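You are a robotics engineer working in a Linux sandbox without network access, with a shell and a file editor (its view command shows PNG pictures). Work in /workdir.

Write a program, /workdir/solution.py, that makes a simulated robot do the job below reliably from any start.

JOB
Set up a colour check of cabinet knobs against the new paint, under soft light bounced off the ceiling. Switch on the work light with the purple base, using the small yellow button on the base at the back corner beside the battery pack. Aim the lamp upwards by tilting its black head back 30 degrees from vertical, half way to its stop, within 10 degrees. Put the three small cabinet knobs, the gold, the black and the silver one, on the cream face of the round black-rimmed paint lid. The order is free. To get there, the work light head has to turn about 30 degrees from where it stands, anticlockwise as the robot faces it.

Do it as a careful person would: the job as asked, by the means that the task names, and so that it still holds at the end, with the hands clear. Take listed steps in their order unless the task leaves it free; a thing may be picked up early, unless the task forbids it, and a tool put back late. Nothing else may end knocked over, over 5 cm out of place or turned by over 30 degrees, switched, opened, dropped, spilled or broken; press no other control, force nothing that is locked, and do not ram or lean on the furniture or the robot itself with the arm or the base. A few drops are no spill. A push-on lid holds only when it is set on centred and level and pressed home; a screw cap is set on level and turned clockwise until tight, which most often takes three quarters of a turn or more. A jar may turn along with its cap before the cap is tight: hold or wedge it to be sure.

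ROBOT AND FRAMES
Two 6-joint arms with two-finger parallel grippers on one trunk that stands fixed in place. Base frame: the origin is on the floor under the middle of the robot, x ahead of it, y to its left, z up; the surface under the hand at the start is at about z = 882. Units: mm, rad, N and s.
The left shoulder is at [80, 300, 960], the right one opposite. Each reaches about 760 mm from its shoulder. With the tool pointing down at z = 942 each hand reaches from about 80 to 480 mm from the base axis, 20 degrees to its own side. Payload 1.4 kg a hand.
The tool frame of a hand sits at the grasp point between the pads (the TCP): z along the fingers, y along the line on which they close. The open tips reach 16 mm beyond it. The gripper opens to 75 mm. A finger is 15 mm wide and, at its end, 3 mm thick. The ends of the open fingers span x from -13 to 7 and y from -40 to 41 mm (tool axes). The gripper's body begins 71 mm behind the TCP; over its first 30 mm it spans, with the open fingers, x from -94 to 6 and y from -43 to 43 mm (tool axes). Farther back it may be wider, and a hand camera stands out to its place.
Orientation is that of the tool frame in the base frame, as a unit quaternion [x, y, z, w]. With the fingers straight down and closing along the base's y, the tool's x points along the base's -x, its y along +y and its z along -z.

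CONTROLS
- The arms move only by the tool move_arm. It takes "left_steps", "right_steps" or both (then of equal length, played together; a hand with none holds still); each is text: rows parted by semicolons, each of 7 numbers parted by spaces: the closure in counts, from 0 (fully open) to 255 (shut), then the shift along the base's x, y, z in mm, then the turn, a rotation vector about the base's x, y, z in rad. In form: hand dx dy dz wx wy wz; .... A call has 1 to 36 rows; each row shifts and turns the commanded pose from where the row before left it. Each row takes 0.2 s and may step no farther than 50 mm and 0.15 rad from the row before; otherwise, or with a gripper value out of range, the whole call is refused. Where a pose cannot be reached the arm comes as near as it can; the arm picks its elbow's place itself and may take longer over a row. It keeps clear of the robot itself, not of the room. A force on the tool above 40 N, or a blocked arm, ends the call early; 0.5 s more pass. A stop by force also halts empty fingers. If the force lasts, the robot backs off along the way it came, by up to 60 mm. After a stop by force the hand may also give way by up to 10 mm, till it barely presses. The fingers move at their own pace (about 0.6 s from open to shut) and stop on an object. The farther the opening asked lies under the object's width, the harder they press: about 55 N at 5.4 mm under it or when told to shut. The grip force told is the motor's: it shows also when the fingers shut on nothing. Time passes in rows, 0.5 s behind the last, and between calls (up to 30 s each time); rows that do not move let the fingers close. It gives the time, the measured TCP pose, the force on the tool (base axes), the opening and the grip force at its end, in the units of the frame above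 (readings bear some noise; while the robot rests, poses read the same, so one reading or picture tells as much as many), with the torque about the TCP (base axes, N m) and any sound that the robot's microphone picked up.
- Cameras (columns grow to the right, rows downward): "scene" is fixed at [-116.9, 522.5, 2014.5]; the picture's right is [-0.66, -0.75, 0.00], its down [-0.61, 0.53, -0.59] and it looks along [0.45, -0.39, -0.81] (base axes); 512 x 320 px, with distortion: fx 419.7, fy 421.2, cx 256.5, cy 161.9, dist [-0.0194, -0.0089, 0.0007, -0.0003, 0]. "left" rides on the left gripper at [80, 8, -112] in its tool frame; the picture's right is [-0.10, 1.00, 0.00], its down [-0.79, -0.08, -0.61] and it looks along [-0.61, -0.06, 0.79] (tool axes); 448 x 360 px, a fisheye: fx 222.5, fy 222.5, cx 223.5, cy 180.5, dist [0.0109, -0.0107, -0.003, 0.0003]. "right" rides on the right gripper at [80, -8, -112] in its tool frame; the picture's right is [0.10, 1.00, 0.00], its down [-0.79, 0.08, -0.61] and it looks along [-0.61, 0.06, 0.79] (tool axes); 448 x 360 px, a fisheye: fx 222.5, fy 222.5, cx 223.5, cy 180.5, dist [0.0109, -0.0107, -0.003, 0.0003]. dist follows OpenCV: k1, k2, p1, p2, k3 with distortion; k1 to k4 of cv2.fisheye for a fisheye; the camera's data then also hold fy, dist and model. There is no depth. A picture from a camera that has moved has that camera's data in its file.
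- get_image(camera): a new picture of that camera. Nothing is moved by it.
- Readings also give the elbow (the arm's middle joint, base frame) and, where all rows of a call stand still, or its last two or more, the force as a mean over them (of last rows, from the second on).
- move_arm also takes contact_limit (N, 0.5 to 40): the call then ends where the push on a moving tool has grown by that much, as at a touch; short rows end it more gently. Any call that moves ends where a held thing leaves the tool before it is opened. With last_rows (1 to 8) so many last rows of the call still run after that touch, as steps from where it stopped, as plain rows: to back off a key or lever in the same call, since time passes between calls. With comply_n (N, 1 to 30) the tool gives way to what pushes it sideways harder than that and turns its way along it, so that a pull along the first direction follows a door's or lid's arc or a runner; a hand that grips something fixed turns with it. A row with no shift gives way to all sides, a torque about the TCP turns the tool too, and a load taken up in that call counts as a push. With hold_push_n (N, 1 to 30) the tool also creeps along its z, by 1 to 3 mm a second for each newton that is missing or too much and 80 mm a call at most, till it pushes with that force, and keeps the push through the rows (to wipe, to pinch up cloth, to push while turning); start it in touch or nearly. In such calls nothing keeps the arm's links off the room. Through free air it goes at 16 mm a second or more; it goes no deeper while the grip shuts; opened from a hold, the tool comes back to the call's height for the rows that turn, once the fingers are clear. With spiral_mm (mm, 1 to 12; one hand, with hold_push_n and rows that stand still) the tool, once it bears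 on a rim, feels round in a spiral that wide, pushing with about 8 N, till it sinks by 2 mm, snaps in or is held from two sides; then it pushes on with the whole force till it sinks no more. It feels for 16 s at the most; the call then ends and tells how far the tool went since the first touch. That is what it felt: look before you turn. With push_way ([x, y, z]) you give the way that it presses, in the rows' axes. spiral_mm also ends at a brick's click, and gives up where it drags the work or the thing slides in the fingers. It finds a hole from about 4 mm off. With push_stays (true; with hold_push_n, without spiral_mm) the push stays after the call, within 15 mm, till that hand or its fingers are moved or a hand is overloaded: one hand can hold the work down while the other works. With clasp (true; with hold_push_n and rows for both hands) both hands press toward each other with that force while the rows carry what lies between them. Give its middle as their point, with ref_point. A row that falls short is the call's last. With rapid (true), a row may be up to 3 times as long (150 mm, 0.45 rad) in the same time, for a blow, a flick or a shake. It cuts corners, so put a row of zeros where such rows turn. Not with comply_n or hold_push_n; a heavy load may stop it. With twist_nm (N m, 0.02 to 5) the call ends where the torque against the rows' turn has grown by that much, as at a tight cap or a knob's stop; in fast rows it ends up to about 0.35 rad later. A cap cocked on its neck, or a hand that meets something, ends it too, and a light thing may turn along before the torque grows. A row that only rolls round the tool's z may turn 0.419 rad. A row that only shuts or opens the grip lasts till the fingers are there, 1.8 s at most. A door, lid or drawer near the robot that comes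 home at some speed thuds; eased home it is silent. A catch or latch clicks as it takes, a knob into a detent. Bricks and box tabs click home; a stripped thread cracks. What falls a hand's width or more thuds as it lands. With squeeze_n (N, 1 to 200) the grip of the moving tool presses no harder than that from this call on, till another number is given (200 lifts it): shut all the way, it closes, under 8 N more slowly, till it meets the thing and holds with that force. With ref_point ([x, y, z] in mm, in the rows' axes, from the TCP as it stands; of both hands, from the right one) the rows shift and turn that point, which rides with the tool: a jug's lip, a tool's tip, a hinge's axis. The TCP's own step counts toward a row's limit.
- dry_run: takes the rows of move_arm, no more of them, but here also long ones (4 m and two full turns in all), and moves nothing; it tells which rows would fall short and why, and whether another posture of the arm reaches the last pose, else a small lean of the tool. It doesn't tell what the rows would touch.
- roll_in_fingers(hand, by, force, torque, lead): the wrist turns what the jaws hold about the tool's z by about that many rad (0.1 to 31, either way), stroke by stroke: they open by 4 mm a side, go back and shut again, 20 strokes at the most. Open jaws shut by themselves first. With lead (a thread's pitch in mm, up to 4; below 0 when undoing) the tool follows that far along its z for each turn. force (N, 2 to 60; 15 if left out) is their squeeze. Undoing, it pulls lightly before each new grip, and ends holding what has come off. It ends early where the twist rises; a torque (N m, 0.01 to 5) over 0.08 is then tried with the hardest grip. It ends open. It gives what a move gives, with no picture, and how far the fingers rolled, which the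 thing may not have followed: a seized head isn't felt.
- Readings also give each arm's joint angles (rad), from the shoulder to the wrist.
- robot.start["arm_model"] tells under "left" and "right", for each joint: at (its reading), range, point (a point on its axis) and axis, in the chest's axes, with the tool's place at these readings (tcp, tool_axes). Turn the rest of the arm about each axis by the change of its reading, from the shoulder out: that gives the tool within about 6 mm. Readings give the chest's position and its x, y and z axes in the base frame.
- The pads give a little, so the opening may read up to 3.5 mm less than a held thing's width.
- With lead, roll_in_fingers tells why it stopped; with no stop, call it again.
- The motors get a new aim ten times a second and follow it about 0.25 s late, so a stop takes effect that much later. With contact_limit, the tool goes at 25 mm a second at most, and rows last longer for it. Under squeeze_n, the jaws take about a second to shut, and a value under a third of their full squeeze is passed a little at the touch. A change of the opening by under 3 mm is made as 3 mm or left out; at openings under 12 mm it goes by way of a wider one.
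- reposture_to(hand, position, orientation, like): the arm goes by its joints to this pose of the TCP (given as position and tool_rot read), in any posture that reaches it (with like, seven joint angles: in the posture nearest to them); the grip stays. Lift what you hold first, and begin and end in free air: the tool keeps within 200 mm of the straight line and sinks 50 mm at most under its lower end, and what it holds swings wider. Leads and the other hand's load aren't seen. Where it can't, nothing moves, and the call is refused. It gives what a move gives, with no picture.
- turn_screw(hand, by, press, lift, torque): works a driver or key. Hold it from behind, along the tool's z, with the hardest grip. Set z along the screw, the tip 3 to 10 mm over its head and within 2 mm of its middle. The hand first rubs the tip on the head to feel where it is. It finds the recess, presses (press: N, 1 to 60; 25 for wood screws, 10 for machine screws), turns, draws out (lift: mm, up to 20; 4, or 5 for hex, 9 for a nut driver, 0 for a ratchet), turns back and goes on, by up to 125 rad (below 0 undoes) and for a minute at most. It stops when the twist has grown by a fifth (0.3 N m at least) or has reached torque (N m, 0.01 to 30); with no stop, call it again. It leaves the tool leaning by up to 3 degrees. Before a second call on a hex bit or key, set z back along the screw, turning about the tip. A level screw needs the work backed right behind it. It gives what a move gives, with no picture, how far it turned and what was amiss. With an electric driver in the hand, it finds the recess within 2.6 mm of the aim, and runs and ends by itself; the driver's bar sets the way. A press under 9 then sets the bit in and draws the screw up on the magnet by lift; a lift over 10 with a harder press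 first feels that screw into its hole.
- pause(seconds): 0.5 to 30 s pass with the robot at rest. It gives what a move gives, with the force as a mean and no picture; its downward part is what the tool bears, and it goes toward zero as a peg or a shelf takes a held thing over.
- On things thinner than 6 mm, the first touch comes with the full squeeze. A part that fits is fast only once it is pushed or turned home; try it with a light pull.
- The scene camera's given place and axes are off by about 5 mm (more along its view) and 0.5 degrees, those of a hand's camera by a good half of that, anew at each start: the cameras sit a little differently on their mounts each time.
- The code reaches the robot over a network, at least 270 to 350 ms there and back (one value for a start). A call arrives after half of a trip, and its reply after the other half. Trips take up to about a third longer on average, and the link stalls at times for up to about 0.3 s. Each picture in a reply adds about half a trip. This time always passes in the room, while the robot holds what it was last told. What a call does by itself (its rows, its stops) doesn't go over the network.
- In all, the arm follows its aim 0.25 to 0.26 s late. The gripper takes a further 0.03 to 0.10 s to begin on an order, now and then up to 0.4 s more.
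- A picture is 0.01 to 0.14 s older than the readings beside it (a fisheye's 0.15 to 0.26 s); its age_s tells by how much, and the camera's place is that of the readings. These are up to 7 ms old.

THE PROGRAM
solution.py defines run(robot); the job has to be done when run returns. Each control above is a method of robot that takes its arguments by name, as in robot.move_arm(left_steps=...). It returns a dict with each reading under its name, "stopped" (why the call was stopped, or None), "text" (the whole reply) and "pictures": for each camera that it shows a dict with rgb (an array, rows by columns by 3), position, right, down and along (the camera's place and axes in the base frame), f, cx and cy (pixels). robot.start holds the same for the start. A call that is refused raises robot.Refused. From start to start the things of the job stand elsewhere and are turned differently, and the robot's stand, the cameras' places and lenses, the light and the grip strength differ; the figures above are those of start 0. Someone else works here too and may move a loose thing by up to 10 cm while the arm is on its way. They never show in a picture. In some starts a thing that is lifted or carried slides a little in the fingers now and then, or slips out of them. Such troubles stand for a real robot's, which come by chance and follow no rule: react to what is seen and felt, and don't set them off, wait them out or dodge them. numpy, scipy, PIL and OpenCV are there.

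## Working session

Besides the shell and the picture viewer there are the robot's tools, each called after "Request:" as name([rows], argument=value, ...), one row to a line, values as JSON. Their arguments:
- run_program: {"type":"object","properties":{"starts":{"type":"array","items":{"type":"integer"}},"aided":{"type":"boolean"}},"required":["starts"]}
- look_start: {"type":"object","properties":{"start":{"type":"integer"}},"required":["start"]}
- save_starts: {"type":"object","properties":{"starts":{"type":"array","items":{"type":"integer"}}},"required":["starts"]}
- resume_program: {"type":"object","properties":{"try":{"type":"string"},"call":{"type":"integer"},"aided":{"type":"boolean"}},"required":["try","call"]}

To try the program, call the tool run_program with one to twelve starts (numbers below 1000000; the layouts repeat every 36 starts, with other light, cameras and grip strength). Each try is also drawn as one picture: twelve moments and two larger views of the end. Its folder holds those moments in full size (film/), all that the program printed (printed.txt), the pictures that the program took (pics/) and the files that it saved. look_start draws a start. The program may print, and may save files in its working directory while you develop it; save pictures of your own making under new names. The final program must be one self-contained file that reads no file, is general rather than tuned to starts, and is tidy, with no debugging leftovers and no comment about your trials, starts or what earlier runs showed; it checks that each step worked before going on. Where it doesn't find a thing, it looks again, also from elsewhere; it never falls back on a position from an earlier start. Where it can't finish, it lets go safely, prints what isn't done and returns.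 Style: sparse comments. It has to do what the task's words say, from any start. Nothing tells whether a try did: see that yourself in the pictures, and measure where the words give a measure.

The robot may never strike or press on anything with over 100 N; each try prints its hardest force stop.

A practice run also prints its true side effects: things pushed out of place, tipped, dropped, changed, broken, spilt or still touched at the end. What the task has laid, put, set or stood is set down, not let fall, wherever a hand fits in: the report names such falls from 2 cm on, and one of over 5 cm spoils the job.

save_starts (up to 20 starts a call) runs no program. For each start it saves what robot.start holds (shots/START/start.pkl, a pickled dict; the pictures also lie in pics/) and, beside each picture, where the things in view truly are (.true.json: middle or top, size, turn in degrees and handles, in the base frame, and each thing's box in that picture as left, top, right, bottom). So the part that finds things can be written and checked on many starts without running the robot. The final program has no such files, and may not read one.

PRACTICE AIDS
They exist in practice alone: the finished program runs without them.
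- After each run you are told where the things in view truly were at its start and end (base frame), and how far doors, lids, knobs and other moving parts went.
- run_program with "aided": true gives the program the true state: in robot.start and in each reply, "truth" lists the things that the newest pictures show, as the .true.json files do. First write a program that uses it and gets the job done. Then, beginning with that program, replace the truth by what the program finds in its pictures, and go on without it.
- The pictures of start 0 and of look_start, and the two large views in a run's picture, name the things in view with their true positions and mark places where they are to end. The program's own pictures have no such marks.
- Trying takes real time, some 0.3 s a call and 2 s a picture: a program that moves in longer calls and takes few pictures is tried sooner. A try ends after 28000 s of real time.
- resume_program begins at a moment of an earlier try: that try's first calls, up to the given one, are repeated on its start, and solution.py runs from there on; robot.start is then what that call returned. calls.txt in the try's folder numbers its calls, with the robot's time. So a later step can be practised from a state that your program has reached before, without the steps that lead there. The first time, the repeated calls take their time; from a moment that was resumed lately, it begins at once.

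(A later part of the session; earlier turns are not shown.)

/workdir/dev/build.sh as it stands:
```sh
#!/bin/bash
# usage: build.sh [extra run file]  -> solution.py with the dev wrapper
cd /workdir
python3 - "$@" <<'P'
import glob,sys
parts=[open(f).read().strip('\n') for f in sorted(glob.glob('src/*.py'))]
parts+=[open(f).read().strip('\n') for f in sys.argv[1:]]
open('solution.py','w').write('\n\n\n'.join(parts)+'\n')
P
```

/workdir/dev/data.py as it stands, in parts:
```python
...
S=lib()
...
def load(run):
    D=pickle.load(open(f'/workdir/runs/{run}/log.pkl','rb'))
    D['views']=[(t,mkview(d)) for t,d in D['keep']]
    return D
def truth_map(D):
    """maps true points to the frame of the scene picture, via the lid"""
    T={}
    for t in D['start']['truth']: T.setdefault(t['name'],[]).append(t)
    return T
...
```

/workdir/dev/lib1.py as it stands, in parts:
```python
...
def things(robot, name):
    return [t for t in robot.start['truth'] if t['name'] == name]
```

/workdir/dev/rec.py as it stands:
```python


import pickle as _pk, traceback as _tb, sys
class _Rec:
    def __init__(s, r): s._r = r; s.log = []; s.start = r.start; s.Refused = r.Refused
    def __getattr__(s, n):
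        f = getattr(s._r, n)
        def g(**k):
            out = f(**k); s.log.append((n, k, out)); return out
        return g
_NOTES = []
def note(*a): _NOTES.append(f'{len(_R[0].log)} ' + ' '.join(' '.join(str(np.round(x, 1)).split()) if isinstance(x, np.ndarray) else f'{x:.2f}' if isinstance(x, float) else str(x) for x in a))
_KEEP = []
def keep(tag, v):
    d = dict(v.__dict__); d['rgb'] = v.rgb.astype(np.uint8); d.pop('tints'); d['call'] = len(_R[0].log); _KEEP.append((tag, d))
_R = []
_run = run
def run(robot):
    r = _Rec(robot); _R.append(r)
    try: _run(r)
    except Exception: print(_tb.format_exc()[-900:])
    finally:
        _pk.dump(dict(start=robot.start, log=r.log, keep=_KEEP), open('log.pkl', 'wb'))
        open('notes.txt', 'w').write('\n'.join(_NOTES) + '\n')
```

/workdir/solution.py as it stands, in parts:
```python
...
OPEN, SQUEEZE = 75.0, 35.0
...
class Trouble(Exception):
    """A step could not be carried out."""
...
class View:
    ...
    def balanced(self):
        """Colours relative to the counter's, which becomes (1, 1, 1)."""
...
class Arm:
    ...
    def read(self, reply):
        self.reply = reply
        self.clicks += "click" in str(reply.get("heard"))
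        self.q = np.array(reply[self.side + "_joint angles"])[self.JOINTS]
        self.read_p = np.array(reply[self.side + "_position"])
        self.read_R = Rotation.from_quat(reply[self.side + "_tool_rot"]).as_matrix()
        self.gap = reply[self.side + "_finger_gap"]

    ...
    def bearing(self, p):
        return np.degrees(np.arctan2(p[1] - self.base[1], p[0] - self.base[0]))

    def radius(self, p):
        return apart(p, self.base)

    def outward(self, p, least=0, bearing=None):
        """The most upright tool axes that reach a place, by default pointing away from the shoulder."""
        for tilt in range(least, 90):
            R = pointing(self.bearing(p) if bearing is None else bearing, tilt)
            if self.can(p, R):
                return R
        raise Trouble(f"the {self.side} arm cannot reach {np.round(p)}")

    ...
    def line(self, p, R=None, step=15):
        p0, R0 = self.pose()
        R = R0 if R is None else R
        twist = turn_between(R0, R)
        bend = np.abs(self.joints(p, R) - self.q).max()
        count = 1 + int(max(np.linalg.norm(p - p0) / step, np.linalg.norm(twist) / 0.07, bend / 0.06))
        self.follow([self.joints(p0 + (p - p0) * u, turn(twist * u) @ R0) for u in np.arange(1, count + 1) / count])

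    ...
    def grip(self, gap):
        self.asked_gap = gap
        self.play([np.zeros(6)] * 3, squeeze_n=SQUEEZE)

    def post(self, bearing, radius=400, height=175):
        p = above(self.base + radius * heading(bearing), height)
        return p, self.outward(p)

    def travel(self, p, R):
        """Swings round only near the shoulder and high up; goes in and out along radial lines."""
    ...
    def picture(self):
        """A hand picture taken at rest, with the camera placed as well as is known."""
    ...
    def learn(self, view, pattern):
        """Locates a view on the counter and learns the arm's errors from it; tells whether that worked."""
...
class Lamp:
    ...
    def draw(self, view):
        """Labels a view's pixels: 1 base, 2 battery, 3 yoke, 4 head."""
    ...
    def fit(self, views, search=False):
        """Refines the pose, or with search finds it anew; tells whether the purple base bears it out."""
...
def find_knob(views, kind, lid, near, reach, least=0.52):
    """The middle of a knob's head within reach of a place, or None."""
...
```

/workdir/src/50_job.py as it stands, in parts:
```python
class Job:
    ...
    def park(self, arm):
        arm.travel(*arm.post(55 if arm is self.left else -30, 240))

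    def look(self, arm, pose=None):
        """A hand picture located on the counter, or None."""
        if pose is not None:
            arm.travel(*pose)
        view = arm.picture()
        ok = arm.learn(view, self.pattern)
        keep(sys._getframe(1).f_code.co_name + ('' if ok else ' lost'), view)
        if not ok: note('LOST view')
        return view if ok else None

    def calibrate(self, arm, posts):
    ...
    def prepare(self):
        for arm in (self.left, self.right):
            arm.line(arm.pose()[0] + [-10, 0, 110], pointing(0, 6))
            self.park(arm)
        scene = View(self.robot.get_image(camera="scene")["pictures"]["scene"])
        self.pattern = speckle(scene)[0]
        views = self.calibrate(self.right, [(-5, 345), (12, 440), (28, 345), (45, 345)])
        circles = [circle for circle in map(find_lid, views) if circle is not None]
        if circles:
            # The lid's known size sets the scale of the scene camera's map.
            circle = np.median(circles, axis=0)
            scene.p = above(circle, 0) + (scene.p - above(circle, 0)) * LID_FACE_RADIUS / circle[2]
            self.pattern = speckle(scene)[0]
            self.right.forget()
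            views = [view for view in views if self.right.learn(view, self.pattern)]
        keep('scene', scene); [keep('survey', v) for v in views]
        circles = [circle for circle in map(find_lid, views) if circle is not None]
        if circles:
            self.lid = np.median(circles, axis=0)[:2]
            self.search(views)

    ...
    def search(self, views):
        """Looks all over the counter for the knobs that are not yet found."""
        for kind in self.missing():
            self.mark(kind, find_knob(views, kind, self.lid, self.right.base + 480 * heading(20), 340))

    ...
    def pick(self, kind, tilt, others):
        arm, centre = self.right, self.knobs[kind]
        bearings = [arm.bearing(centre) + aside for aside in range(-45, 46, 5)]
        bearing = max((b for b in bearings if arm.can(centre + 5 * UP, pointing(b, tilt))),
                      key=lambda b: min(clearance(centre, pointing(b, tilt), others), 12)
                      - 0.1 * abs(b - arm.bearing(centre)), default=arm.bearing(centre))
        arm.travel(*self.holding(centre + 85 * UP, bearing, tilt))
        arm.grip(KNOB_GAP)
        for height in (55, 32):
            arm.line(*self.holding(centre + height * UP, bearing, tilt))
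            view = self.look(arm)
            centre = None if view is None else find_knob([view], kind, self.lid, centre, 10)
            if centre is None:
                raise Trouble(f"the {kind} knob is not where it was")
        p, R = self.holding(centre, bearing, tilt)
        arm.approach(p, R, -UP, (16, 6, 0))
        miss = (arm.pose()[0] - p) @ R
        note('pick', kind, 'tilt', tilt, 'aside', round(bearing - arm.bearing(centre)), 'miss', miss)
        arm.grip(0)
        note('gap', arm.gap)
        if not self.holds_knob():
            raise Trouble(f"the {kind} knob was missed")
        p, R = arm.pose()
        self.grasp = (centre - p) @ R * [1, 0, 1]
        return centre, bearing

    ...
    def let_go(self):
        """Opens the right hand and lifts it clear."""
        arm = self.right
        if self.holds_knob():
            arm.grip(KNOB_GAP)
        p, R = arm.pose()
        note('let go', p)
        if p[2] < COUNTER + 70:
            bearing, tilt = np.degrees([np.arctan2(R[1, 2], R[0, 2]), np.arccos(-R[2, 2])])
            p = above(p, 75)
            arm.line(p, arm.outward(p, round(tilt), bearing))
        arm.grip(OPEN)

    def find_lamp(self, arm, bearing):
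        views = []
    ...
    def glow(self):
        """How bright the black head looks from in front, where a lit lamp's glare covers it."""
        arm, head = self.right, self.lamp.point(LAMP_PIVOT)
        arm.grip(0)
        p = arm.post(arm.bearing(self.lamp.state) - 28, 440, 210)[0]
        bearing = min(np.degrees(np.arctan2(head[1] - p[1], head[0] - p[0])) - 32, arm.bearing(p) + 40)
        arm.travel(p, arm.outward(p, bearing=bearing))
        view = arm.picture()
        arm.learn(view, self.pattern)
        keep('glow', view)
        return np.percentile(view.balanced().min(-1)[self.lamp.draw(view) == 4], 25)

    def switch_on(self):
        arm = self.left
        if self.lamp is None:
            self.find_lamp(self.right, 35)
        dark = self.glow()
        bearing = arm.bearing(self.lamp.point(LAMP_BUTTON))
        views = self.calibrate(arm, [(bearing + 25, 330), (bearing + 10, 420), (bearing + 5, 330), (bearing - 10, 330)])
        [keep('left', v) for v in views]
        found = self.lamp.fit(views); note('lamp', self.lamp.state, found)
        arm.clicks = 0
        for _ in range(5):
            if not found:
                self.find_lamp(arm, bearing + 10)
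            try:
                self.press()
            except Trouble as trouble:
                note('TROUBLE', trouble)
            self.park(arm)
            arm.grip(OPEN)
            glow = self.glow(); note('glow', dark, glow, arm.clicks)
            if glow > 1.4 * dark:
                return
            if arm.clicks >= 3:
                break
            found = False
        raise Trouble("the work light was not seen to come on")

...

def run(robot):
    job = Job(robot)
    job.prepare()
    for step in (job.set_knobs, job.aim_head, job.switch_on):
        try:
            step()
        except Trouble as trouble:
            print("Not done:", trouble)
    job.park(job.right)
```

```bash
cd /workdir; cat src/30_lamp.py src/40_knobs.py
```

```text
def rounded_box(low, high, radius):
    """Points on the edges of a box with rounded corners."""
    low, high = np.array(low, float) + radius, np.array(high, float) - radius
    cores = np.array(list(itertools.product(*zip(low, (low + high) / 2, high))))
    ways = np.array([w for w in itertools.product((-1, 0, 1), repeat=3) if any(w)], float)
    outward = np.sign(np.round(cores - (low + high) / 2, 6))
    return np.array([core + radius * way / np.linalg.norm(way) for core, out in zip(cores, outward) for way in ways
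                     if np.all(way * (way - out) == 0) and np.abs(out).sum() > 1])


def purple(colours):
    red, green, blue = np.moveaxis(colours, -1, 0)
    return ramp((np.minimum(red, blue) - green) / (colours.mean(-1) + 0.1), 0.06, 0.2)


def yellow(colours):
    red, green, blue = np.moveaxis(colours, -1, 0)
    return ramp((np.minimum(red, 1.15 * green) - blue) / (colours.mean(-1) + 0.15), 0.25, 0.55)


class Lamp:
    """Where the work light stands and how far its head is tilted, fitted to pictures by its shape."""

    BASE = rounded_box((-90, -60, 2), (90, 60, 29), 10)
    BATTERY = rounded_box((-85, -30, 30), (14, 30, 72), 10)
    YOKE = [rounded_box((40, y - 3, 30), (70, y + 3, 131), 1) for y in (-55, 55)]
    HEAD = rounded_box((-13, -51, -45), (13, 51, 45), 10)

    def __init__(self, x, y, bearing, tilt=0.0):
        self.state = np.array([x, y, bearing, tilt], float)

    @property
    def axes(self):
        return turn(UP * np.radians(self.state[2]))

    @property
    def head_axes(self):
        return self.axes @ turn([0, -np.radians(self.state[3]), 0])

    def point(self, local):
        return above(self.state[:2], 0) + np.asarray(local, float) @ self.axes.T

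    def head_point(self, local):
        return self.point(LAMP_PIVOT) + np.asarray(local, float) @ self.head_axes.T

    def draw(self, view):
        """Labels a view's pixels: 1 base, 2 battery, 3 yoke, 4 head."""
        parts = [(self.point(self.BATTERY), 2), (self.head_point(self.HEAD), 4)]
        parts += [(self.point(arm), 3) for arm in self.YOKE]
        parts.sort(key=lambda part: -np.linalg.norm(part[0].mean(0) - view.p))
        labels = np.zeros(view.free.shape, np.uint8)
        for points, label in [(self.point(self.BASE), 1)] + parts:
            uv = np.clip(view.project(points), -2000, 2000)
            # Filling takes in every pixel that an edge touches, so draw the outline a little smaller.
            uv -= 0.5 * np.sign(uv - uv.mean(0))
            cv2.fillConvexPoly(labels, cv2.convexHull(np.int32(uv * 16)), label, cv2.LINE_8, 4)
        return labels

    @staticmethod
    def evidence(view):
        """For each label, how well each pixel suits it."""
        colours = blur(view.balanced(), 0.7)
        base = purple(colours)
        dark = (1 - ramp(colours.max(-1), 0.5, 0.75)) * (1 - base)
        grey = ramp(colours.min(-1), 0.5, 0.7) * (1 - base)
        suits = np.stack([0 * base, 1.4 * base - 0.4, dark - 0.5 - base, 0.4 * grey - 0.3 - base, dark - 0.5 - base])
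        return suits * view.free

    def agreement(self, views, evidence):
        return sum(np.take_along_axis(e, self.draw(v)[None], 0).sum() for v, e in zip(views, evidence))

    def fit(self, views, search=False):
        """Refines the pose, or with search finds it anew; tells whether the purple base bears it out."""
        evidence = [self.evidence(v) for v in views]

        def score(state):
            return Lamp(*state).agreement(views, evidence)

        starts = [self.state]
        if search:
            starts = [[*self.state[:2], bearing, self.state[3]] for bearing in range(-180, 180, 30)]
            starts = [climb(score, s, [16, 16, 12, 0], 1)[0] for s in starts]
        tilts = [[*max(starts, key=score)[:3], tilt] for tilt in range(0, 61, 5)]
        self.state, _ = climb(score, max(tilts, key=score), [4, 4, 3, 4])
        covered = sum((e[1][(self.draw(v) == 1)] > 0.3).sum() for v, e in zip(views, evidence))
        drawn = sum(((self.draw(v) == 1) & (v.free > 0)).sum() for v in views)
        return drawn > 150 and covered > 0.45 * drawn

    @classmethod
    def find(cls, views):
        plans = [view.plan(20, image=purple(view.balanced())) for view in views]
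        mass = blur(sum(image * valid for image, valid in plans) / np.float32(len(views)), 30)
        i, j = np.unravel_index(mass.argmax(), mass.shape)
        lamp = cls(XS[i], YS[j], 0.0)
        return lamp if mass[i, j] > 0.05 and lamp.fit(views, search=True) else None

    def find_button(self, view):
        """The middle of the yellow button's top, near where the lamp's shape puts it, or None."""
        tint = yellow(blur(view.balanced(), 0.5))
        ring = np.array([heading(a) for a in range(0, 360, 20)])

        def score(p):
            # The disc half way up the button's side stands for its whole outline.
            inside, outside = (sample(tint, view.project(p - 2 * UP + np.vstack([r * ring for r in radii]))).mean()
                               for radii in ((2.5, 5, 7), (9, 11, 13)))
            return inside - outside

        near = [self.point(LAMP_BUTTON + [x, y, 0]) for x in range(-15, 16, 3) for y in range(-15, 16, 3)]
        p, sure = climb(score, max(near, key=score), [1.5, 1.5, 0], 2)
        return p if sure > 0.35 else None


def fit_lid(view, centre, reach=12):
    """Centre and radius of the lid's face from its edge against the black rim, or None."""
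    grey = view.balanced().mean(-1)
    ways = np.array([heading(a)[:2] for a in range(0, 360, 4)])
    circle = np.r_[centre[:2], LID_FACE_RADIUS]
    for width in (reach, 6):
        radii = LID_FACE_RADIUS + np.arange(-width - 4, width + 4, 0.25)
        points = above(circle[:2] + radii[:, None] * ways[:, None], LID_RIM_HEIGHT)
        level = sample(grey, view.project(points))
        fall = -gaussian_filter1d(level, 5, axis=1, order=1)[:, 16:-16]
        at, rows = fall.argmax(1) + 16, np.arange(len(ways))
        inside, outside = level[rows, at - 16], level[rows, at + 14]
        seen = view.sees(points[rows, at])
        good = seen & (inside > 0.85) & (outside < 0.65 * inside)
        if good.sum() < 20:
            return None
        edge = points[rows, at, :2][good]

        def miss(c):
            return np.r_[np.linalg.norm(edge - c[:2], axis=1) - c[2], c[2] - LID_FACE_RADIUS]

        circle = least_squares(miss, circle, loss="cauchy").x
    on_edge = (np.abs(miss(circle)) < 1.5).sum()
    return circle if on_edge >= max(25, 0.45 * seen.sum()) and abs(circle[2] - LID_FACE_RADIUS) < 4 else None


def find_lid(view):
    """A cream disc in a black ring anywhere in a view, or None."""
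    image, valid = view.plan(LID_RIM_HEIGHT, image=view.balanced().mean(-1))
    radius = CELL * np.hypot(*(np.indices((109, 109)) - 54))
    face = (radius > 45) & (radius < LID_FACE_RADIUS - 3)
    rim = (radius > LID_FACE_RADIUS + 1) & (radius < LID_RADIUS - 1)
    light, dark = (ramp(image, 0.7, 1.1) - 0.5) * valid, (0.5 - ramp(image, 0.5, 0.9)) * valid
    score = np.minimum(cv2.filter2D(light, -1, face / face.sum()), cv2.filter2D(dark, -1, rim / rim.sum()))
    i, j = np.unravel_index(score.argmax(), score.shape)
    return fit_lid(view, [XS[i], YS[j]]) if score[i, j] > 0.1 else None


# Radius and height over the head's middle of the rings that outline what has the knob's colour.
KNOB_RINGS = {"gold": np.array([(11.0, 5.5), (KNOB_RADIUS, 0.0), (11.0, -5.5)]),
              "black": np.array([(11.0, 5.5), (KNOB_RADIUS, 0.0), (11.0, -5.5)]),
              "silver": np.array([(13.0, 5.0)])}
# In tool axes: where a knob's head is held, and the lowest corners of the fingers and the camera.
GRASP = np.array([-2.0, 0.0, 4.0])
KNOB_GAP = 43.0
HAND_PARTS = np.array([(x, side * (KNOB_GAP / 2 + thick), z) for side in (-1, 1) for x, thick, z in
                       ((6, 2, 16), (-13, 2, 16), (6, 4, 0), (6, 6, -10), (6, 10, -20))]
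                      + [(x, y, z) for y in (-20, -8, 4) for x, z in ((88, -106), (100, -122))])
# Places on the lid, outward and leftward from its middle as the right shoulder sees it.
SLOTS = np.array([(7.0, 32.0), (7.0, -16.0), (-33.0, 8.0)])


def knob_colour(view, kind):
    """How far each pixel has the colour of this knob."""
    if kind not in view.tints:
        colours = blur(view.balanced(), 0.7)
        if kind == "gold":
            tint = yellow(colours)
        elif kind == "black":
            tint = 1 - ramp(colours.max(-1), 0.5, 0.8)
        else:
            level = colours.mean(-1)
            steel = blur((colours[..., 2] - colours[..., 0]) / (level + 0.1), 0.7)
            tint = ramp(steel, 0.0, 0.1) * ramp(level, 0.55, 0.75) * (1 - purple(colours))
        view.tints[kind] = tint
    return view.tints[kind]


def knob_likeness(view, kind, centres):
    """How well a knob's head with its middle at these points fits a view; NaN where that is hidden."""
    rings = KNOB_RINGS[kind]
    ray = centres - view.p
    across = np.cross(ray, UP)
    across /= np.linalg.norm(across, axis=-1, keepdims=True) + 1e-9
    upward = np.cross(across, ray / np.linalg.norm(ray, axis=-1, keepdims=True))
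    angles = np.radians(np.arange(-90, 270, 22.5))[:, None]
    ways = np.cos(angles) * across[:, None] + np.sin(angles) * upward[:, None]
    level = np.linalg.norm(ways[..., :2], axis=-1, keepdims=True) + 1e-9
    radius, height = np.moveaxis(rings[(level * rings[:, 0] + ways[..., 2:] * rings[:, 1]).argmax(-1)], -1, 0)
    outline = radius[..., None] * ways * [1, 1, 0] / level + height[..., None] * UP
    offsets = [0.4 * outline] + [outline + gap * ways for gap in (-4, -1.5, 1.5, 4, 20)]
    uv = view.project(centres[:, None] + np.array(offsets))
    seen = sample(view.free, uv) > 0
    tint = sample(knob_colour(view, kind), uv) * seen
    inside = tint[:3].sum((0, 2)) / (seen[:3].sum((0, 2)) + 1e-9)
    beside = tint[3:5, :, 2:-1].sum((0, 2)) / (seen[3:5, :, 2:-1].sum((0, 2)) + 1e-9)
    around = (tint[5] + np.roll(tint[5], 1, -1)).max(-1) / 2
    return np.where(seen[:5].mean((0, 2)) > 0.85, inside - beside - 0.3 * around, np.nan)


def find_knob(views, kind, lid, near, reach, least=0.52):
    """The middle of a knob's head within reach of a place, or None."""
    def score(centres):
        fits = np.array([knob_likeness(view, kind, centres) for view in views])
        return np.nansum(fits, 0) / np.maximum(np.isfinite(fits).sum(0), len(views) / 2)

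    steps = np.arange(-reach, reach + 1, 5.0)
    grid = np.array(list(itertools.product(steps, steps)))
    grid = above(grid[np.hypot(*grid.T) <= reach] + near[:2], KNOB_WAIST)
    grid[apart(grid.T, lid) < LID_RADIUS, 2] += LID_FACE_HEIGHT
    grid = grid[sum(sample(knob_colour(v, kind), v.project(grid)) * v.sees(grid) for v in views) > 0.3]
    if not len(grid):
        return None
    centre, sure = climb(lambda p: score(p[None])[0], grid[score(grid).argmax()], [2, 2, 0], 2)
    note('  find', kind, len(views), centre, round(sure, 2))
    return centre if sure > least else None


def clearance(centre, R, others):
    """The room between other knobs and a hand that has a knob at this place."""
    parts = centre + (HAND_PARTS - GRASP) @ R.T
    low = parts[parts[:, 2] < centre[2] + 14]
    gaps = [min(apart(low.T, other).min(), apart(centre, other) - KNOB_RADIUS) - KNOB_RADIUS for other in others]
    return min(gaps, default=np.inf)
```

View /workdir/start0/pics/000_scene.png

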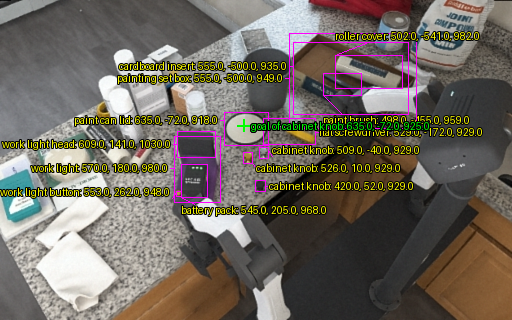

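```bash
cd /workdir; cat dev/data.py dev/touched.py dev/brief.sh dev/lidviews.py dev/tab.py dev/downs.py; ls runs | tail -20; ls runs/012_start47 runs/012_start47/film; cat runs/012_start47/printed.txt
```

```text
import pickle,numpy as np,glob,sys
sys.path.insert(0,'/workdir')
import importlib.util
def lib():
    import types
    m=types.ModuleType('S')
    exec('\n'.join(open(f).read() for f in sorted(glob.glob('/workdir/src/*.py'))), m.__dict__)
    m.note=lambda *a: None; m.keep=lambda *a: None
    return m
S=lib()
def mkview(d):
    v=S.View.__new__(S.View); v.__dict__.update(d); v.rgb=v.rgb.astype(np.float32); v.tints={}; return v
def load(run):
    D=pickle.load(open(f'/workdir/runs/{run}/log.pkl','rb'))
    D['views']=[(t,mkview(d)) for t,d in D['keep']]
    return D
def truth_map(D):
    """maps true points to the frame of the scene picture, via the lid"""
    T={}
    for t in D['start']['truth']: T.setdefault(t['name'],[]).append(t)
    return T
RUNS=['006_start0','006_start24']+[f'007_start{i}' for i in (1,3,5,7,14,25,26,29)]
def truth(D):
    """true knob places (gold, black, silver) carried into the picture frame by the lid's offset"""
    T=truth_map(D)
    lids=[S.find_lid(v) for t,v in D['views'] if t=='survey']
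    lid=np.median([l for l in lids if l is not None],axis=0)
    off=lid[:2]-np.array(T['paint can lid'][0]['centre'][:2])
    return [np.array(k['centre'][:2])+off for k in T['cabinet knob']], lid, off
from data import *
for run in sys.argv[1:]:
    D=load(run); last={}; out=[]
    N={}
    for l in open(f'/workdir/runs/{run}/notes.txt'):
        w=l.split(); N[int(w[0])]=w[1]
    for i,(n,k,o) in enumerate(D['log'],1):
        T=o.get('truth') or []
        if isinstance(T,str): 
            if i==0: print(T)
            continue
        for t in T:
            if not isinstance(t,dict) or 'knob' in t['name'] or 'flake' in t['name'] or 'button' in t['name'] or 'battery' in t['name'] or 'head' in t['name']: continue
            c=np.array(t['centre']); key=t['name']
            if key in last and 0<np.abs(c-last[key]).max()<30:
                near=min(N,key=lambda j:abs(j-i)); out.append(f"{i}({N[near]}@{near},gap {o.get('right_finger_gap')}) {key} {c-last[key]}")
            last[key]=c
    if out: print(run,'; '.join(out))
#!/bin/bash
# brief.sh run... : short notes
cd /workdir/runs
for r in "$@"; do echo -n "== $r: "; grep -v "down \|rest\|gripped\|sprang\|hold miss\|calibrate\|let go\|press \|find gold\|find black\|gap \|carry" $r/notes.txt | sed 's/\[[^]]*9[34][0-9.]*\]//; s/find //; s/^[0-9]* *//; s/stock \[[^]]*\]/stock/; s/tilt //; s/aside //; s/miss //; s/lamp \[.*\]/lamp/; s/head \([0-9]*\) \[.* \([^ ][^ ]*\) *\]/head \1 \2/' | tr '\n' ';' | sed 's/  */ /g' | cut -c1-${W:-1500}; echo; done
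from crop import *
rows=[]
for run in sys.argv[1:]:
    D=load(run); T=truth_map(D)
    lid=np.median([l for l in (S.find_lid(v) for t,v in D['views'] if t=='survey') if l is not None],axis=0)
    r=[]
    for t,v in D['views']:
        if t.startswith('view_lid'):
            im=crop(v,S.above(lid,10),90,2); c=S.find_lid(v)
            cv2.putText(im,f'{run[9:]} {v.call} '+('none' if c is None else str(np.round(c-lid,1))),(5,20),0,0.6,(0,0,255),2); r.append(im)
    r=r[:4]
    while len(r)<4: r.append(r[0]*0)
    rows.append(r)
save(rows)
import json,pickle,numpy as np
for s in range(36):
    T=json.load(open(f'shots/{s}/pics/000_scene.true.json'))['things']
    d=pickle.load(open(f'shots/{s}/start.pkl','rb'))
    g=lambda n:[t for t in T if t['name']==n]
    L=g('work light')[0];B=g('work light button');H=g('work light head');lid=g('paint can lid')[0]
    print(s,'L',L['centre'],L['yaw'],L['size'],'btn',B and B[0]['centre'],'piv',H and (H[0]['pivot'],H[0]['now']),'lid',lid['centre'],lid['size'][0],'\n    knobs',[k['centre'] for k in g('cabinet knob')],'sd',[(k['centre'],k['yaw']) for k in g('flat screwdriver')],'cam',d['pictures']['scene']['position'], d['left_position'])
print(set(t['name'] for s in range(36) for t in json.load(open(f'shots/{s}/pics/000_scene.true.json'))['things']))
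from data import *
import os
np.set_printoptions(precision=1,suppress=True,linewidth=220)
for run in sys.argv[1:]:
    D=load(run); L=D['log']
    N=[l.split() for l in open(f'/workdir/runs/{run}/notes.txt')]
    def mv(i):
        n,k,o=L[i-1]; j=i-2
        while 'right_position' not in L[j][2] or L[j][0]=='get_image': j-=1
        d=np.array([r.split() for r in k['right_steps'].split(';')],float)[:,1:4].sum(0)
        return d,np.array(o['right_position'])-L[j][2]['right_position']
    for i,n in enumerate(N):
        if n[1]=='let' and N[i-1][1]=='down':
            c=int(n[0]); j=i-1
            while N[j][1]=='down': j-=1
            zs=[float(' '.join(x[2:]).replace('[','').replace(']','').split()[2]) for x in N[j+1:i]]
            first=int(N[j+1][0])
            print(run[2:3]+run[9:],'appr',*[f'{mv(k)[0][2]:.0f}/{mv(k)[1][2]:.0f}' for k in(first-2,first-1)],'z',np.array(zs),'back %.0f/%.1f'%(mv(c-1)[0][2],mv(c-1)[1][2]),'rel',mv(c)[1])
010_start0
010_start1
010_start2
010_start3
010_start4
010_start6
011_start10
011_start11
011_start4
011_start7
011_start8
011_start9
012_start47
012_start48
012_start49
012_start50
012_start51
012_start52
012_start53
012_start54
runs/012_start47:
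calls.txt
film
film.png
log.pkl
notes.txt
pics
printed.txt
solution.py

runs/012_start47/film:
00_0s.png
01_19s.png
02_37s.png
03_73s.png
04_95s.png
05_121s.png
06_152s.png
07_181s.png
08_226s.png
09_286s.png
10_342s.png
11_408s.png
```

```bash
cd /workdir/dev; cat > touched.py <<'E'
from data import *
np.set_printoptions(precision=0,suppress=True,linewidth=220)
NAMES=('paint pail','paint can lid','work light','flat screwdriver')
for run in sys.argv[1:]:
    D=load(run); last={}; out=[]; N={}
    for l in open(f'/workdir/runs/{run}/notes.txt'):
        w=l.split(); N[int(w[0])]=w[1]
    pos=None
    for i,(n,k,o) in enumerate(D['log'],1):
        T=o.get('truth') or []
        if 'right_position' in o: pos=np.array(o['right_position'])
        if isinstance(T,str): continue
        for t in T:
            if t['name'] not in NAMES: continue
            c=np.array(t['centre']); key=t['name']
            if key in last and np.abs(c-last[key]).max()>0:
                near=min(N,key=lambda j:abs(j-i)); out.append(f"{i}({N[near]}) {key[-6:]} {c-last[key]} at {pos}")
            last[key]=c
    T=truth_map(D)
    print(run,'lid',T['paint can lid'][0]['centre'][:2],'pail',T.get('paint pail',[{}])[0].get('centre'),'; '.join(out[:6]))
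E
python3 touched.py 012_start{47..54} 011_start{4,7,8,9,10,11} | cut -c1-500; python3 - <<'E'
import json
for s in range(36):
    T=json.load(open(f'/workdir/shots/{s}/pics/000_scene.true.json'))['things']
    g=lambda n:[t for t in T if t['name']==n]
    L=g('work light')[0]; lid=g('paint can lid')[0]; p=g('paint pail')
    print(s,L['centre'][:2],round(L['yaw']),'lid',lid['centre'][:2],'pail',p and (p[0]['centre'][:2],p[0]['size'],round(p[0]['yaw'])),[k['centre'][:2] for k in g('cabinet knob')])
E
```

```text
012_start47 lid [635.0, -322.0] pail None 76(let) t pail [ 1. -2.  0.] at [ 636. -337.  998.]
012_start48 lid [635.0, -122.0] pail None 
012_start49 lid [635.0, -72.0] pail None 
012_start50 lid [635.0, -72.0] pail None 133(rest)  light [1. 0. 0.] at [ 588.  132. 1047.]
012_start51 lid [635.0, -122.0] pail None 
012_start52 lid [635.0, -222.0] pail None 77(let) t pail [ 0. -1.  0.] at [ 646. -239.  996.]
012_start53 lid [635.0, -122.0] pail None 
012_start54 lid [635.0, -122.0] pail None 
011_start4 lid [635.0, -122.0] pail None 
011_start7 lid [635.0, -222.0] pail None 121(down) an lid [1. 0. 0.] at [ 601. -218.  943.]
011_start8 lid [635.0, -122.0] pail None 
011_start9 lid [635.0, -122.0] pail None 83(down) an lid [1. 0. 0.] at [ 648. -135.  961.]
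011_start10 lid [635.0, -122.0] pail None 
011_start11 lid [635.0, -322.0] pail None 92(let) t pail [ 1. -4.  0.] at [ 638. -338.  999.]; 93(find) t pail [1. 0. 0.] at [ 580. -320. 1064.]; 124(down) an lid [1. 0. 0.] at [ 603. -312.  952.]
0 [570.0, 180.0] 45 lid [635.0, -72.0] pail [] [[526.0, 10.0], [420.0, 52.0], [509.0, -40.0]]
1 [570.0, 130.0] 45 lid [649.0, -70.0] pail [] [[463.0, -18.0], [405.0, 94.0], [446.0, -128.0]]
2 [570.0, 130.0] 45 lid [635.0, -122.0] pail [] [[477.0, -69.0], [433.0, -16.0], [419.0, -132.0]]
3 [570.0, 80.0] 45 lid [635.0, -172.0] pail [] [[514.0, -126.0], [423.0, -69.0], [517.0, -183.0]]
4 [570.0, 130.0] 45 lid [635.0, -122.0] pail [] [[528.0, -96.0], [422.0, -58.0], [453.0, -116.0]]
5 [570.0, 30.0] 45 lid [635.0, -222.0] pail [] [[465.0, -179.0], [408.0, -93.0], [477.0, -231.0]]
6 [570.0, 80.0] 45 lid [635.0, -172.0] pail [] [[488.0, -126.0], [410.0, -104.0], [421.0, -169.0]]
7 [570.0, 30.0] 45 lid [635.0, -222.0] pail [] [[471.0, -189.0], [406.0, -154.0], [454.0, -242.0]]
8 [570.0, 130.0] 45 lid [635.0, -122.0] pail [] [[466.0, -60.0], [406.0, 94.0], [440.0, -121.0]]
9 [570.0, 130.0] 45 lid [635.0, -122.0] pail [] [[445.0, -89.0], [415.0, 24.0], [398.0, -190.0]]
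10 [570.0, 130.0] 45 lid [635.0, -122.0] pail [] [[510.0, -80.0], [448.0, -42.0], [417.0, -111.0]]
11 [570.0, -70.0] 45 lid [635.0, -322.0] pail [] [[422.0, -292.0], [405.0, -116.0], [490.0, -336.0]]
12 [570.0, 130.0] 45 lid [635.0, -122.0] pail [] [[455.0, -85.0], [419.0, -18.0], [515.0, -132.0]]
13 [570.0, 180.0] 45 lid [635.0, -72.0] pail [] [[517.0, -15.0], [411.0, 146.0], [406.0, -69.0]]
14 [570.0, 180.0] 45 lid [635.0, -72.0] pail [] [[517.0, -19.0], [436.0, 18.0], [410.0, -88.0]]
15 [570.0, 130.0] 45 lid [635.0, -122.0] pail [] [[514.0, -90.0], [420.0, -32.0], [444.0, -118.0]]
16 [570.0, 30.0] 45 lid [635.0, -222.0] pail [] [[525.0, -128.0], [410.0, -104.0], [457.0, -193.0]]
17 [570.0, 130.0] 45 lid [635.0, -122.0] pail [] [[513.0, -69.0], [429.0, 72.0], [447.0, -108.0]]
18 [570.0, 130.0] 45 lid [635.0, -122.0] pail [] [[512.0, -36.0], [399.0, 93.0], [401.0, -139.0]]
19 [570.0, 30.0] 45 lid [635.0, -222.0] pail [] [[491.0, -123.0], [418.0, -107.0], [436.0, -186.0]]
20 [570.0, 30.0] 45 lid [635.0, -222.0] pail [] [[497.0, -114.0], [399.0, -70.0], [444.0, -219.0]]
21 [570.0, 130.0] 45 lid [635.0, -122.0] pail [] [[486.0, -43.0], [430.0, -21.0], [432.0, -119.0]]
22 [570.0, 180.0] 45 lid [635.0, -72.0] pail [] [[507.0, 24.0], [416.0, 68.0], [501.0, -70.0]]
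23 [570.0, 130.0] 45 lid [635.0, -122.0] pail [] [[521.0, -63.0], [418.0, 52.0], [424.0, -134.0]]
24 [570.0, 30.0] 45 lid [635.0, -222.0] pail [] [[526.0, -125.0], [426.0, -93.0], [486.0, -236.0]]
25 [570.0, 30.0] 45 lid [635.0, -222.0] pail [] [[505.0, -189.0], [408.0, -104.0], [423.0, -235.0]]
26 [570.0, 130.0] 45 lid [635.0, -122.0] pail [] [[487.0, -22.0], [397.0, 72.0], [436.0, -119.0]]
27 [570.0, 30.0] 45 lid [645.0, -179.0] pail [] [[526.0, -159.0], [403.0, -95.0], [443.0, -190.0]]
28 [570.0, 30.0] 45 lid [635.0, -222.0] pail [] [[529.0, -161.0], [482.0, -109.0], [445.0, -177.0]]
29 [570.0, 180.0] 45 lid [630.0, -26.0] pail [] [[422.0, -13.0], [403.0, 96.0], [445.0, -78.0]]
30 [570.0, 30.0] 45 lid [635.0, -222.0] pail [] [[518.0, -132.0], [411.0, -41.0], [413.0, -164.0]]
31 [570.0, 80.0] 45 lid [635.0, -172.0] pail [] [[517.0, -141.0], [430.0, -96.0], [520.0, -194.0]]
32 [570.0, 130.0] 45 lid [635.0, -122.0] pail [] [[508.0, -57.0], [423.0, 86.0], [511.0, -145.0]]
33 [570.0, 30.0] 45 lid [635.0, -222.0] pail [] [[467.0, -177.0], [415.0, -96.0], [528.0, -230.0]]
34 [570.0, 130.0] 45 lid [635.0, -122.0] pail [] [[513.0, -103.0], [425.0, 17.0], [458.0, -123.0]]
35 [570.0, 80.0] 45 lid [635.0, -172.0] pail [] [[478.0, -92.0], [410.0, 36.0], [421.0, -149.0]]
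```

```bash
cd /workdir/dev; python3 - <<'E'
from data import *
np.set_printoptions(precision=0,suppress=True,linewidth=220)
for run,a,b in (('012_start47',70,79),('011_start11',86,95),('012_start52',73,79)):
    D=load(run)
    for i,(n,k,o) in enumerate(D['log'],1):
        if a<=i<=b:
            T=[t for t in (o.get('truth') or []) if t['name']=='paint pail']
            R=S.Rotation.from_quat(o['right_tool_rot']).as_matrix() if 'right_tool_rot' in o else None
            print(run[4:],i,n,o.get('right_position'),o.get('right_finger_gap'),None if R is None else np.degrees([np.arctan2(R[1,2],R[0,2]),np.arccos(-R[2,2])]),[(t['centre'],t['size'],t['yaw']) for t in T])
E
python3 - <<'E'
import json
T=json.load(open('/workdir/shots/11/pics/000_scene.true.json'))['things']
print([(t['name'],t['centre']) for t in T])
E
```

```text
start47 70 move_arm [637.6, -336.9, 955.1] 29.4 [-6. 36.] [([695.0, -475.0, 998.0], [164.0, 160.0, 165.0], -90.0)]
start47 71 move_arm [637.4, -337.1, 955.0] 29.4 [-5. 36.] [([695.0, -475.0, 998.0], [164.0, 160.0, 165.0], -90.0)]
start47 72 move_arm [637.3, -337.2, 954.9] 29.4 [-5. 36.] [([695.0, -475.0, 998.0], [164.0, 160.0, 165.0], -90.0)]
start47 73 move_arm [637.3, -337.2, 954.7] 29.4 [-5. 36.] [([695.0, -475.0, 998.0], [164.0, 160.0, 165.0], -90.0)]
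start47 74 move_arm [634.7, -336.9, 946.9] 43.4 [-6. 36.] [([695.0, -475.0, 998.0], [164.0, 160.0, 165.0], -90.0)]
start47 75 move_arm [636.0, -337.7, 1006.5] 43.4 [-5. 40.] [([695.0, -475.0, 998.0], [164.0, 160.0, 165.0], -90.0)]
start47 76 move_arm [635.9, -337.0, 998.1] 75.0 [-5. 39.] [([696.0, -477.0, 998.0], [164.0, 160.0, 165.0], -90.0)]
start47 77 move_arm [582.4, -321.0, 1073.2] 75.0 [-4. 38.] [([696.0, -477.0, 998.0], [164.0, 160.0, 165.0], -90.0)]
start47 78 pause [582.3, -320.9, 1073.3] 75.0 [-4. 38.] [([696.0, -477.0, 998.0], [164.0, 160.0, 165.0], -90.0)]
start47 79 get_image None None None [([696.0, -477.0, 998.0], [164.0, 160.0, 165.0], -90.0)]
start11 86 move_arm [639.7, -338.3, 950.6] 29.0 [-8. 37.] [([695.0, -475.0, 998.0], [164.0, 160.0, 165.0], -90.0)]
start11 87 pause [639.8, -338.3, 950.7] 29.0 [-8. 37.] [([695.0, -475.0, 998.0], [164.0, 160.0, 165.0], -90.0)]
start11 88 get_image None None None [([695.0, -475.0, 998.0], [164.0, 160.0, 165.0], -90.0)]
start11 89 move_arm [636.9, -337.9, 950.9] 29.0 [-8. 37.] [([695.0, -475.0, 998.0], [164.0, 160.0, 165.0], -90.0)]
start11 90 move_arm [637.7, -338.0, 950.2] 43.0 [-8. 37.] [([695.0, -475.0, 998.0], [164.0, 160.0, 165.0], -90.0)]
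start11 91 move_arm [637.7, -338.2, 999.2] 43.0 [-8. 39.] [([695.0, -475.0, 998.0], [164.0, 160.0, 165.0], -90.0)]
start11 92 move_arm [638.1, -338.3, 998.9] 75.0 [-8. 39.] [([696.0, -479.0, 998.0], [164.0, 160.0, 165.0], -90.0)]
start11 93 move_arm [579.8, -320.0, 1064.5] 75.0 [-7. 37.] [([697.0, -479.0, 998.0], [164.0, 160.0, 165.0], -90.0)]
start11 94 pause [579.7, -319.9, 1064.5] 75.0 [-7. 37.] [([697.0, -479.0, 998.0], [164.0, 160.0, 165.0], -90.0)]
start11 95 get_image None None None [([697.0, -479.0, 998.0], [164.0, 160.0, 165.0], -90.0)]
start52 73 move_arm [644.5, -238.3, 949.1] 28.9 [ 5. 35.] [([695.0, -375.0, 998.0], [164.0, 160.0, 165.0], -90.0)]
start52 74 move_arm [644.9, -238.2, 948.9] 28.9 [ 5. 35.] [([695.0, -375.0, 998.0], [164.0, 160.0, 165.0], -90.0)]
start52 75 move_arm [646.0, -238.7, 944.4] 42.9 [ 5. 35.] [([695.0, -375.0, 998.0], [164.0, 160.0, 165.0], -90.0)]
start52 76 move_arm [644.4, -238.5, 987.7] 42.9 [ 5. 40.] [([695.0, -375.0, 998.0], [164.0, 160.0, 165.0], -90.0)]
start52 77 move_arm [645.5, -238.7, 996.5] 74.9 [ 5. 41.] [([695.0, -376.0, 998.0], [164.0, 160.0, 165.0], -90.0)]
start52 78 move_arm [586.0, -230.9, 1060.8] 74.9 [ 7. 38.] [([695.0, -376.0, 998.0], [164.0, 160.0, 165.0], -90.0)]
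start52 79 pause [585.9, -229.9, 1061.1] 74.9 [ 7. 38.] [([695.0, -376.0, 998.0], [164.0, 160.0, 165.0], -90.0)]
[('work light button', [553.0, 12.0, 948.0]), ('work light head', [609.0, -109.0, 1030.0]), ('cabinet knob', [422.0, -292.0, 929.0]), ('paint can lid', [635.0, -322.0, 918.0]), ('cabinet knob', [405.0, -116.0, 929.0]), ('cabinet knob', [490.0, -336.0, 929.0]), ('flat screwdriver', [529.0, -422.0, 929.0]), ('terry rag', [540.0, 364.0, 927.0]), ('dishwasher rinse button', [388.0, -525.0, 755.0]), ('dishwasher start button', [388.0, -585.0, 755.0]), ('peninsula top drawer', [605.0, 176.0, 774.0]), ('work light', [570.0, -70.0, 980.0]), ('battery pack', [545.0, -45.0, 968.0]), ('dishwasher cancel button', [388.0, -645.0, 755.0]), ('small terry rag', [690.0, 301.0, 929.0]), ('dishwasher door', [417.0, -395.0, 496.0])]
```

```bash
cd /workdir; cp -r src dev/src_v12; python3 - <<'E'
import re
p='src/50_job.py'; s=open(p).read()
def rep(a,b):
    global s
    assert s.count(a)==1,(s.count(a),a)
    s=s.replace(a,b)
rep('''        view = arm.picture()
        ok = arm.learn(view, self.pattern)
        keep(sys._getframe(1).f_code.co_name + ('' if ok else ' lost'), view)
        if not ok: note('LOST view')
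        return view if ok else None
''','''        view = arm.picture()
        located = arm.learn(view, self.pattern)
        keep(sys._getframe(1).f_code.co_name + ('' if located else ' lost'), view)
        note('LOST view') if not located else None
        return view if located else None
''')
rep('''        keep('scene', scene); [keep('survey', v) for v in views]
''','''        keep('scene', scene); [keep('survey', v) for v in views]
''')
rep('''find_knob([view], kind, self.lid, centre, 10)
            if centre is None:''','''find_knob([view], kind, self.lid, centre, 10, 0.38)
            if centre is None:''')
rep('''        """Opens the right hand and lifts it clear."""''','''        """Releases what the right hand holds, and opens it wide only when it is clear of things."""''')
rep('''            arm.line(p, arm.outward(p, round(tilt), bearing))
        arm.grip(OPEN)
''','''            arm.line(p, arm.outward(p, round(tilt), bearing))
            arm.travel(*arm.post(arm.bearing(p), arm.radius(p) - 60, 155))
        arm.grip(OPEN)
''')
rep('''        [keep('left', v) for v in views]
        found = self.lamp.fit(views); note('lamp', self.lamp.state, found)
''','''        keep('left', views[0]); [keep('left', v) for v in views[1:]]
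        found = self.lamp.fit(views)
        note('lamp', self.lamp.state, found)
''')
rep('''            glow = self.glow(); note('glow', dark, glow, arm.clicks)
            if glow > 1.4 * dark:
''','''            if self.glow() > 1.4 * dark:
''')
rep('''        return np.percentile(view.balanced().min(-1)[self.lamp.draw(view) == 4], 25)
''','''        levels = view.balanced().min(-1)[self.lamp.draw(view) == 4]
        if not len(levels):
            raise Trouble("the lamp's head is out of sight")
        note('glow', float(np.percentile(levels, 25)), self.left.clicks)
        return np.percentile(levels, 25)
''')
i=s.index('def run(robot):')
s=s[:i]+'''    def clear_hands(self):
        for arm in (self.left, self.right):
            self.park(arm)
            arm.grip(OPEN)


def run(robot):
    job = Job(robot)
    steps = {"knobs onto the lid": job.set_knobs, "head tilted back": job.aim_head,
             "light on": job.switch_on, "hands clear": job.clear_hands}
    try:
        job.prepare()
    except Trouble as trouble:
        print(f"Nothing is done: {trouble}")
        return
    for name, step in steps.items():
        try:
            step()
        except Trouble as trouble:
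            print(f"Not done, {name}: {trouble}")
'''
s=s.replace('''R)


    def clear_hands''','''R)

    def clear_hands''')
open(p,'w').write(s)
E
cat > dev/final.sh <<'E'
#!/bin/bash
# solution.py without the development lines
cd /workdir
python3 - <<'P'
import glob,re
parts=[open(f).read().strip('\n') for f in sorted(glob.glob('src/*.py'))]
text='\n\n\n'.join(parts)+'\n'
text=''.join(l for l in text.splitlines(True) if not re.match(r'\s*(note|keep)\(',l))
assert not re.search(r'\b(note|keep)\(|sys\.',text)
compile(text,'solution.py','exec')
open('solution.py','w').write(text)
P
E
chmod +x dev/final.sh; dev/final.sh; wc solution.py; dev/build.sh dev/rec.py; tail -60 src/50_job.py | head -45
```

```text
 1103  6244 50342 solution.py
                note('TROUBLE', trouble)
            self.park(arm)
            arm.grip(OPEN)
            if self.glow() > 1.4 * dark:
                return
            if arm.clicks >= 3:
                break
            found = False
        raise Trouble("the work light was not seen to come on")

    def press(self):
        """Presses the button till it clicks, with shut fingers that lean away from the battery."""
        arm, lamp = self.left, self.lamp
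        button = lamp.point(LAMP_BUTTON)
        for tilt in range(42, 64, 2):
            R = turn(-lamp.axes[:, 0] * np.radians(14)) @ pointing(lamp.state[2], tilt)
            tip = R @ [5, 0, 16] + lamp.axes @ [1.5, -1, 0]
            if arm.can(button - tip + 85 * UP, R):
                break
        arm.grip(0)
        arm.travel(button - tip + 85 * UP, R)
        try:
            for height in (65, 45):
                arm.line(button - tip + height * UP, R)
                view = self.look(arm)
                button = None if view is None else lamp.find_button(view)
                if button is None:
                    raise Trouble("the button is not where it was")
                note('button', tilt, (button - lamp.point(LAMP_BUTTON)) @ lamp.axes)
            p, clicks = button - tip, arm.clicks
            arm.approach(p, R, -UP, (25, 13, 5))
            for _ in range(30):
                miss = p - arm.pose()[0]
                note('   press', -miss @ lamp.axes, np.array(arm.reply['left_wrist_force']), arm.clicks)
                if arm.clicks > clicks or np.hypot(*miss[:2]) > 8 or miss[2] > 8:
                    break
                arm.nudge(np.r_[0.6 * miss[:2], -3.0])
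        finally:
            arm.line(above(arm.pose()[0], LAMP_BUTTON[2] - tip[2] + 80), R)

    def clear_hands(self):
        for arm in (self.left, self.right):
            self.park(arm)
            arm.grip(OPEN)
Traceback (most recent call last):
  File "<stdin>", line 6, in <module>
  File "solution.py", line 1013
    def switch_on(self):
            ^^^^
IndentationError: expected an indented block after 'except' statement on line 1012
```

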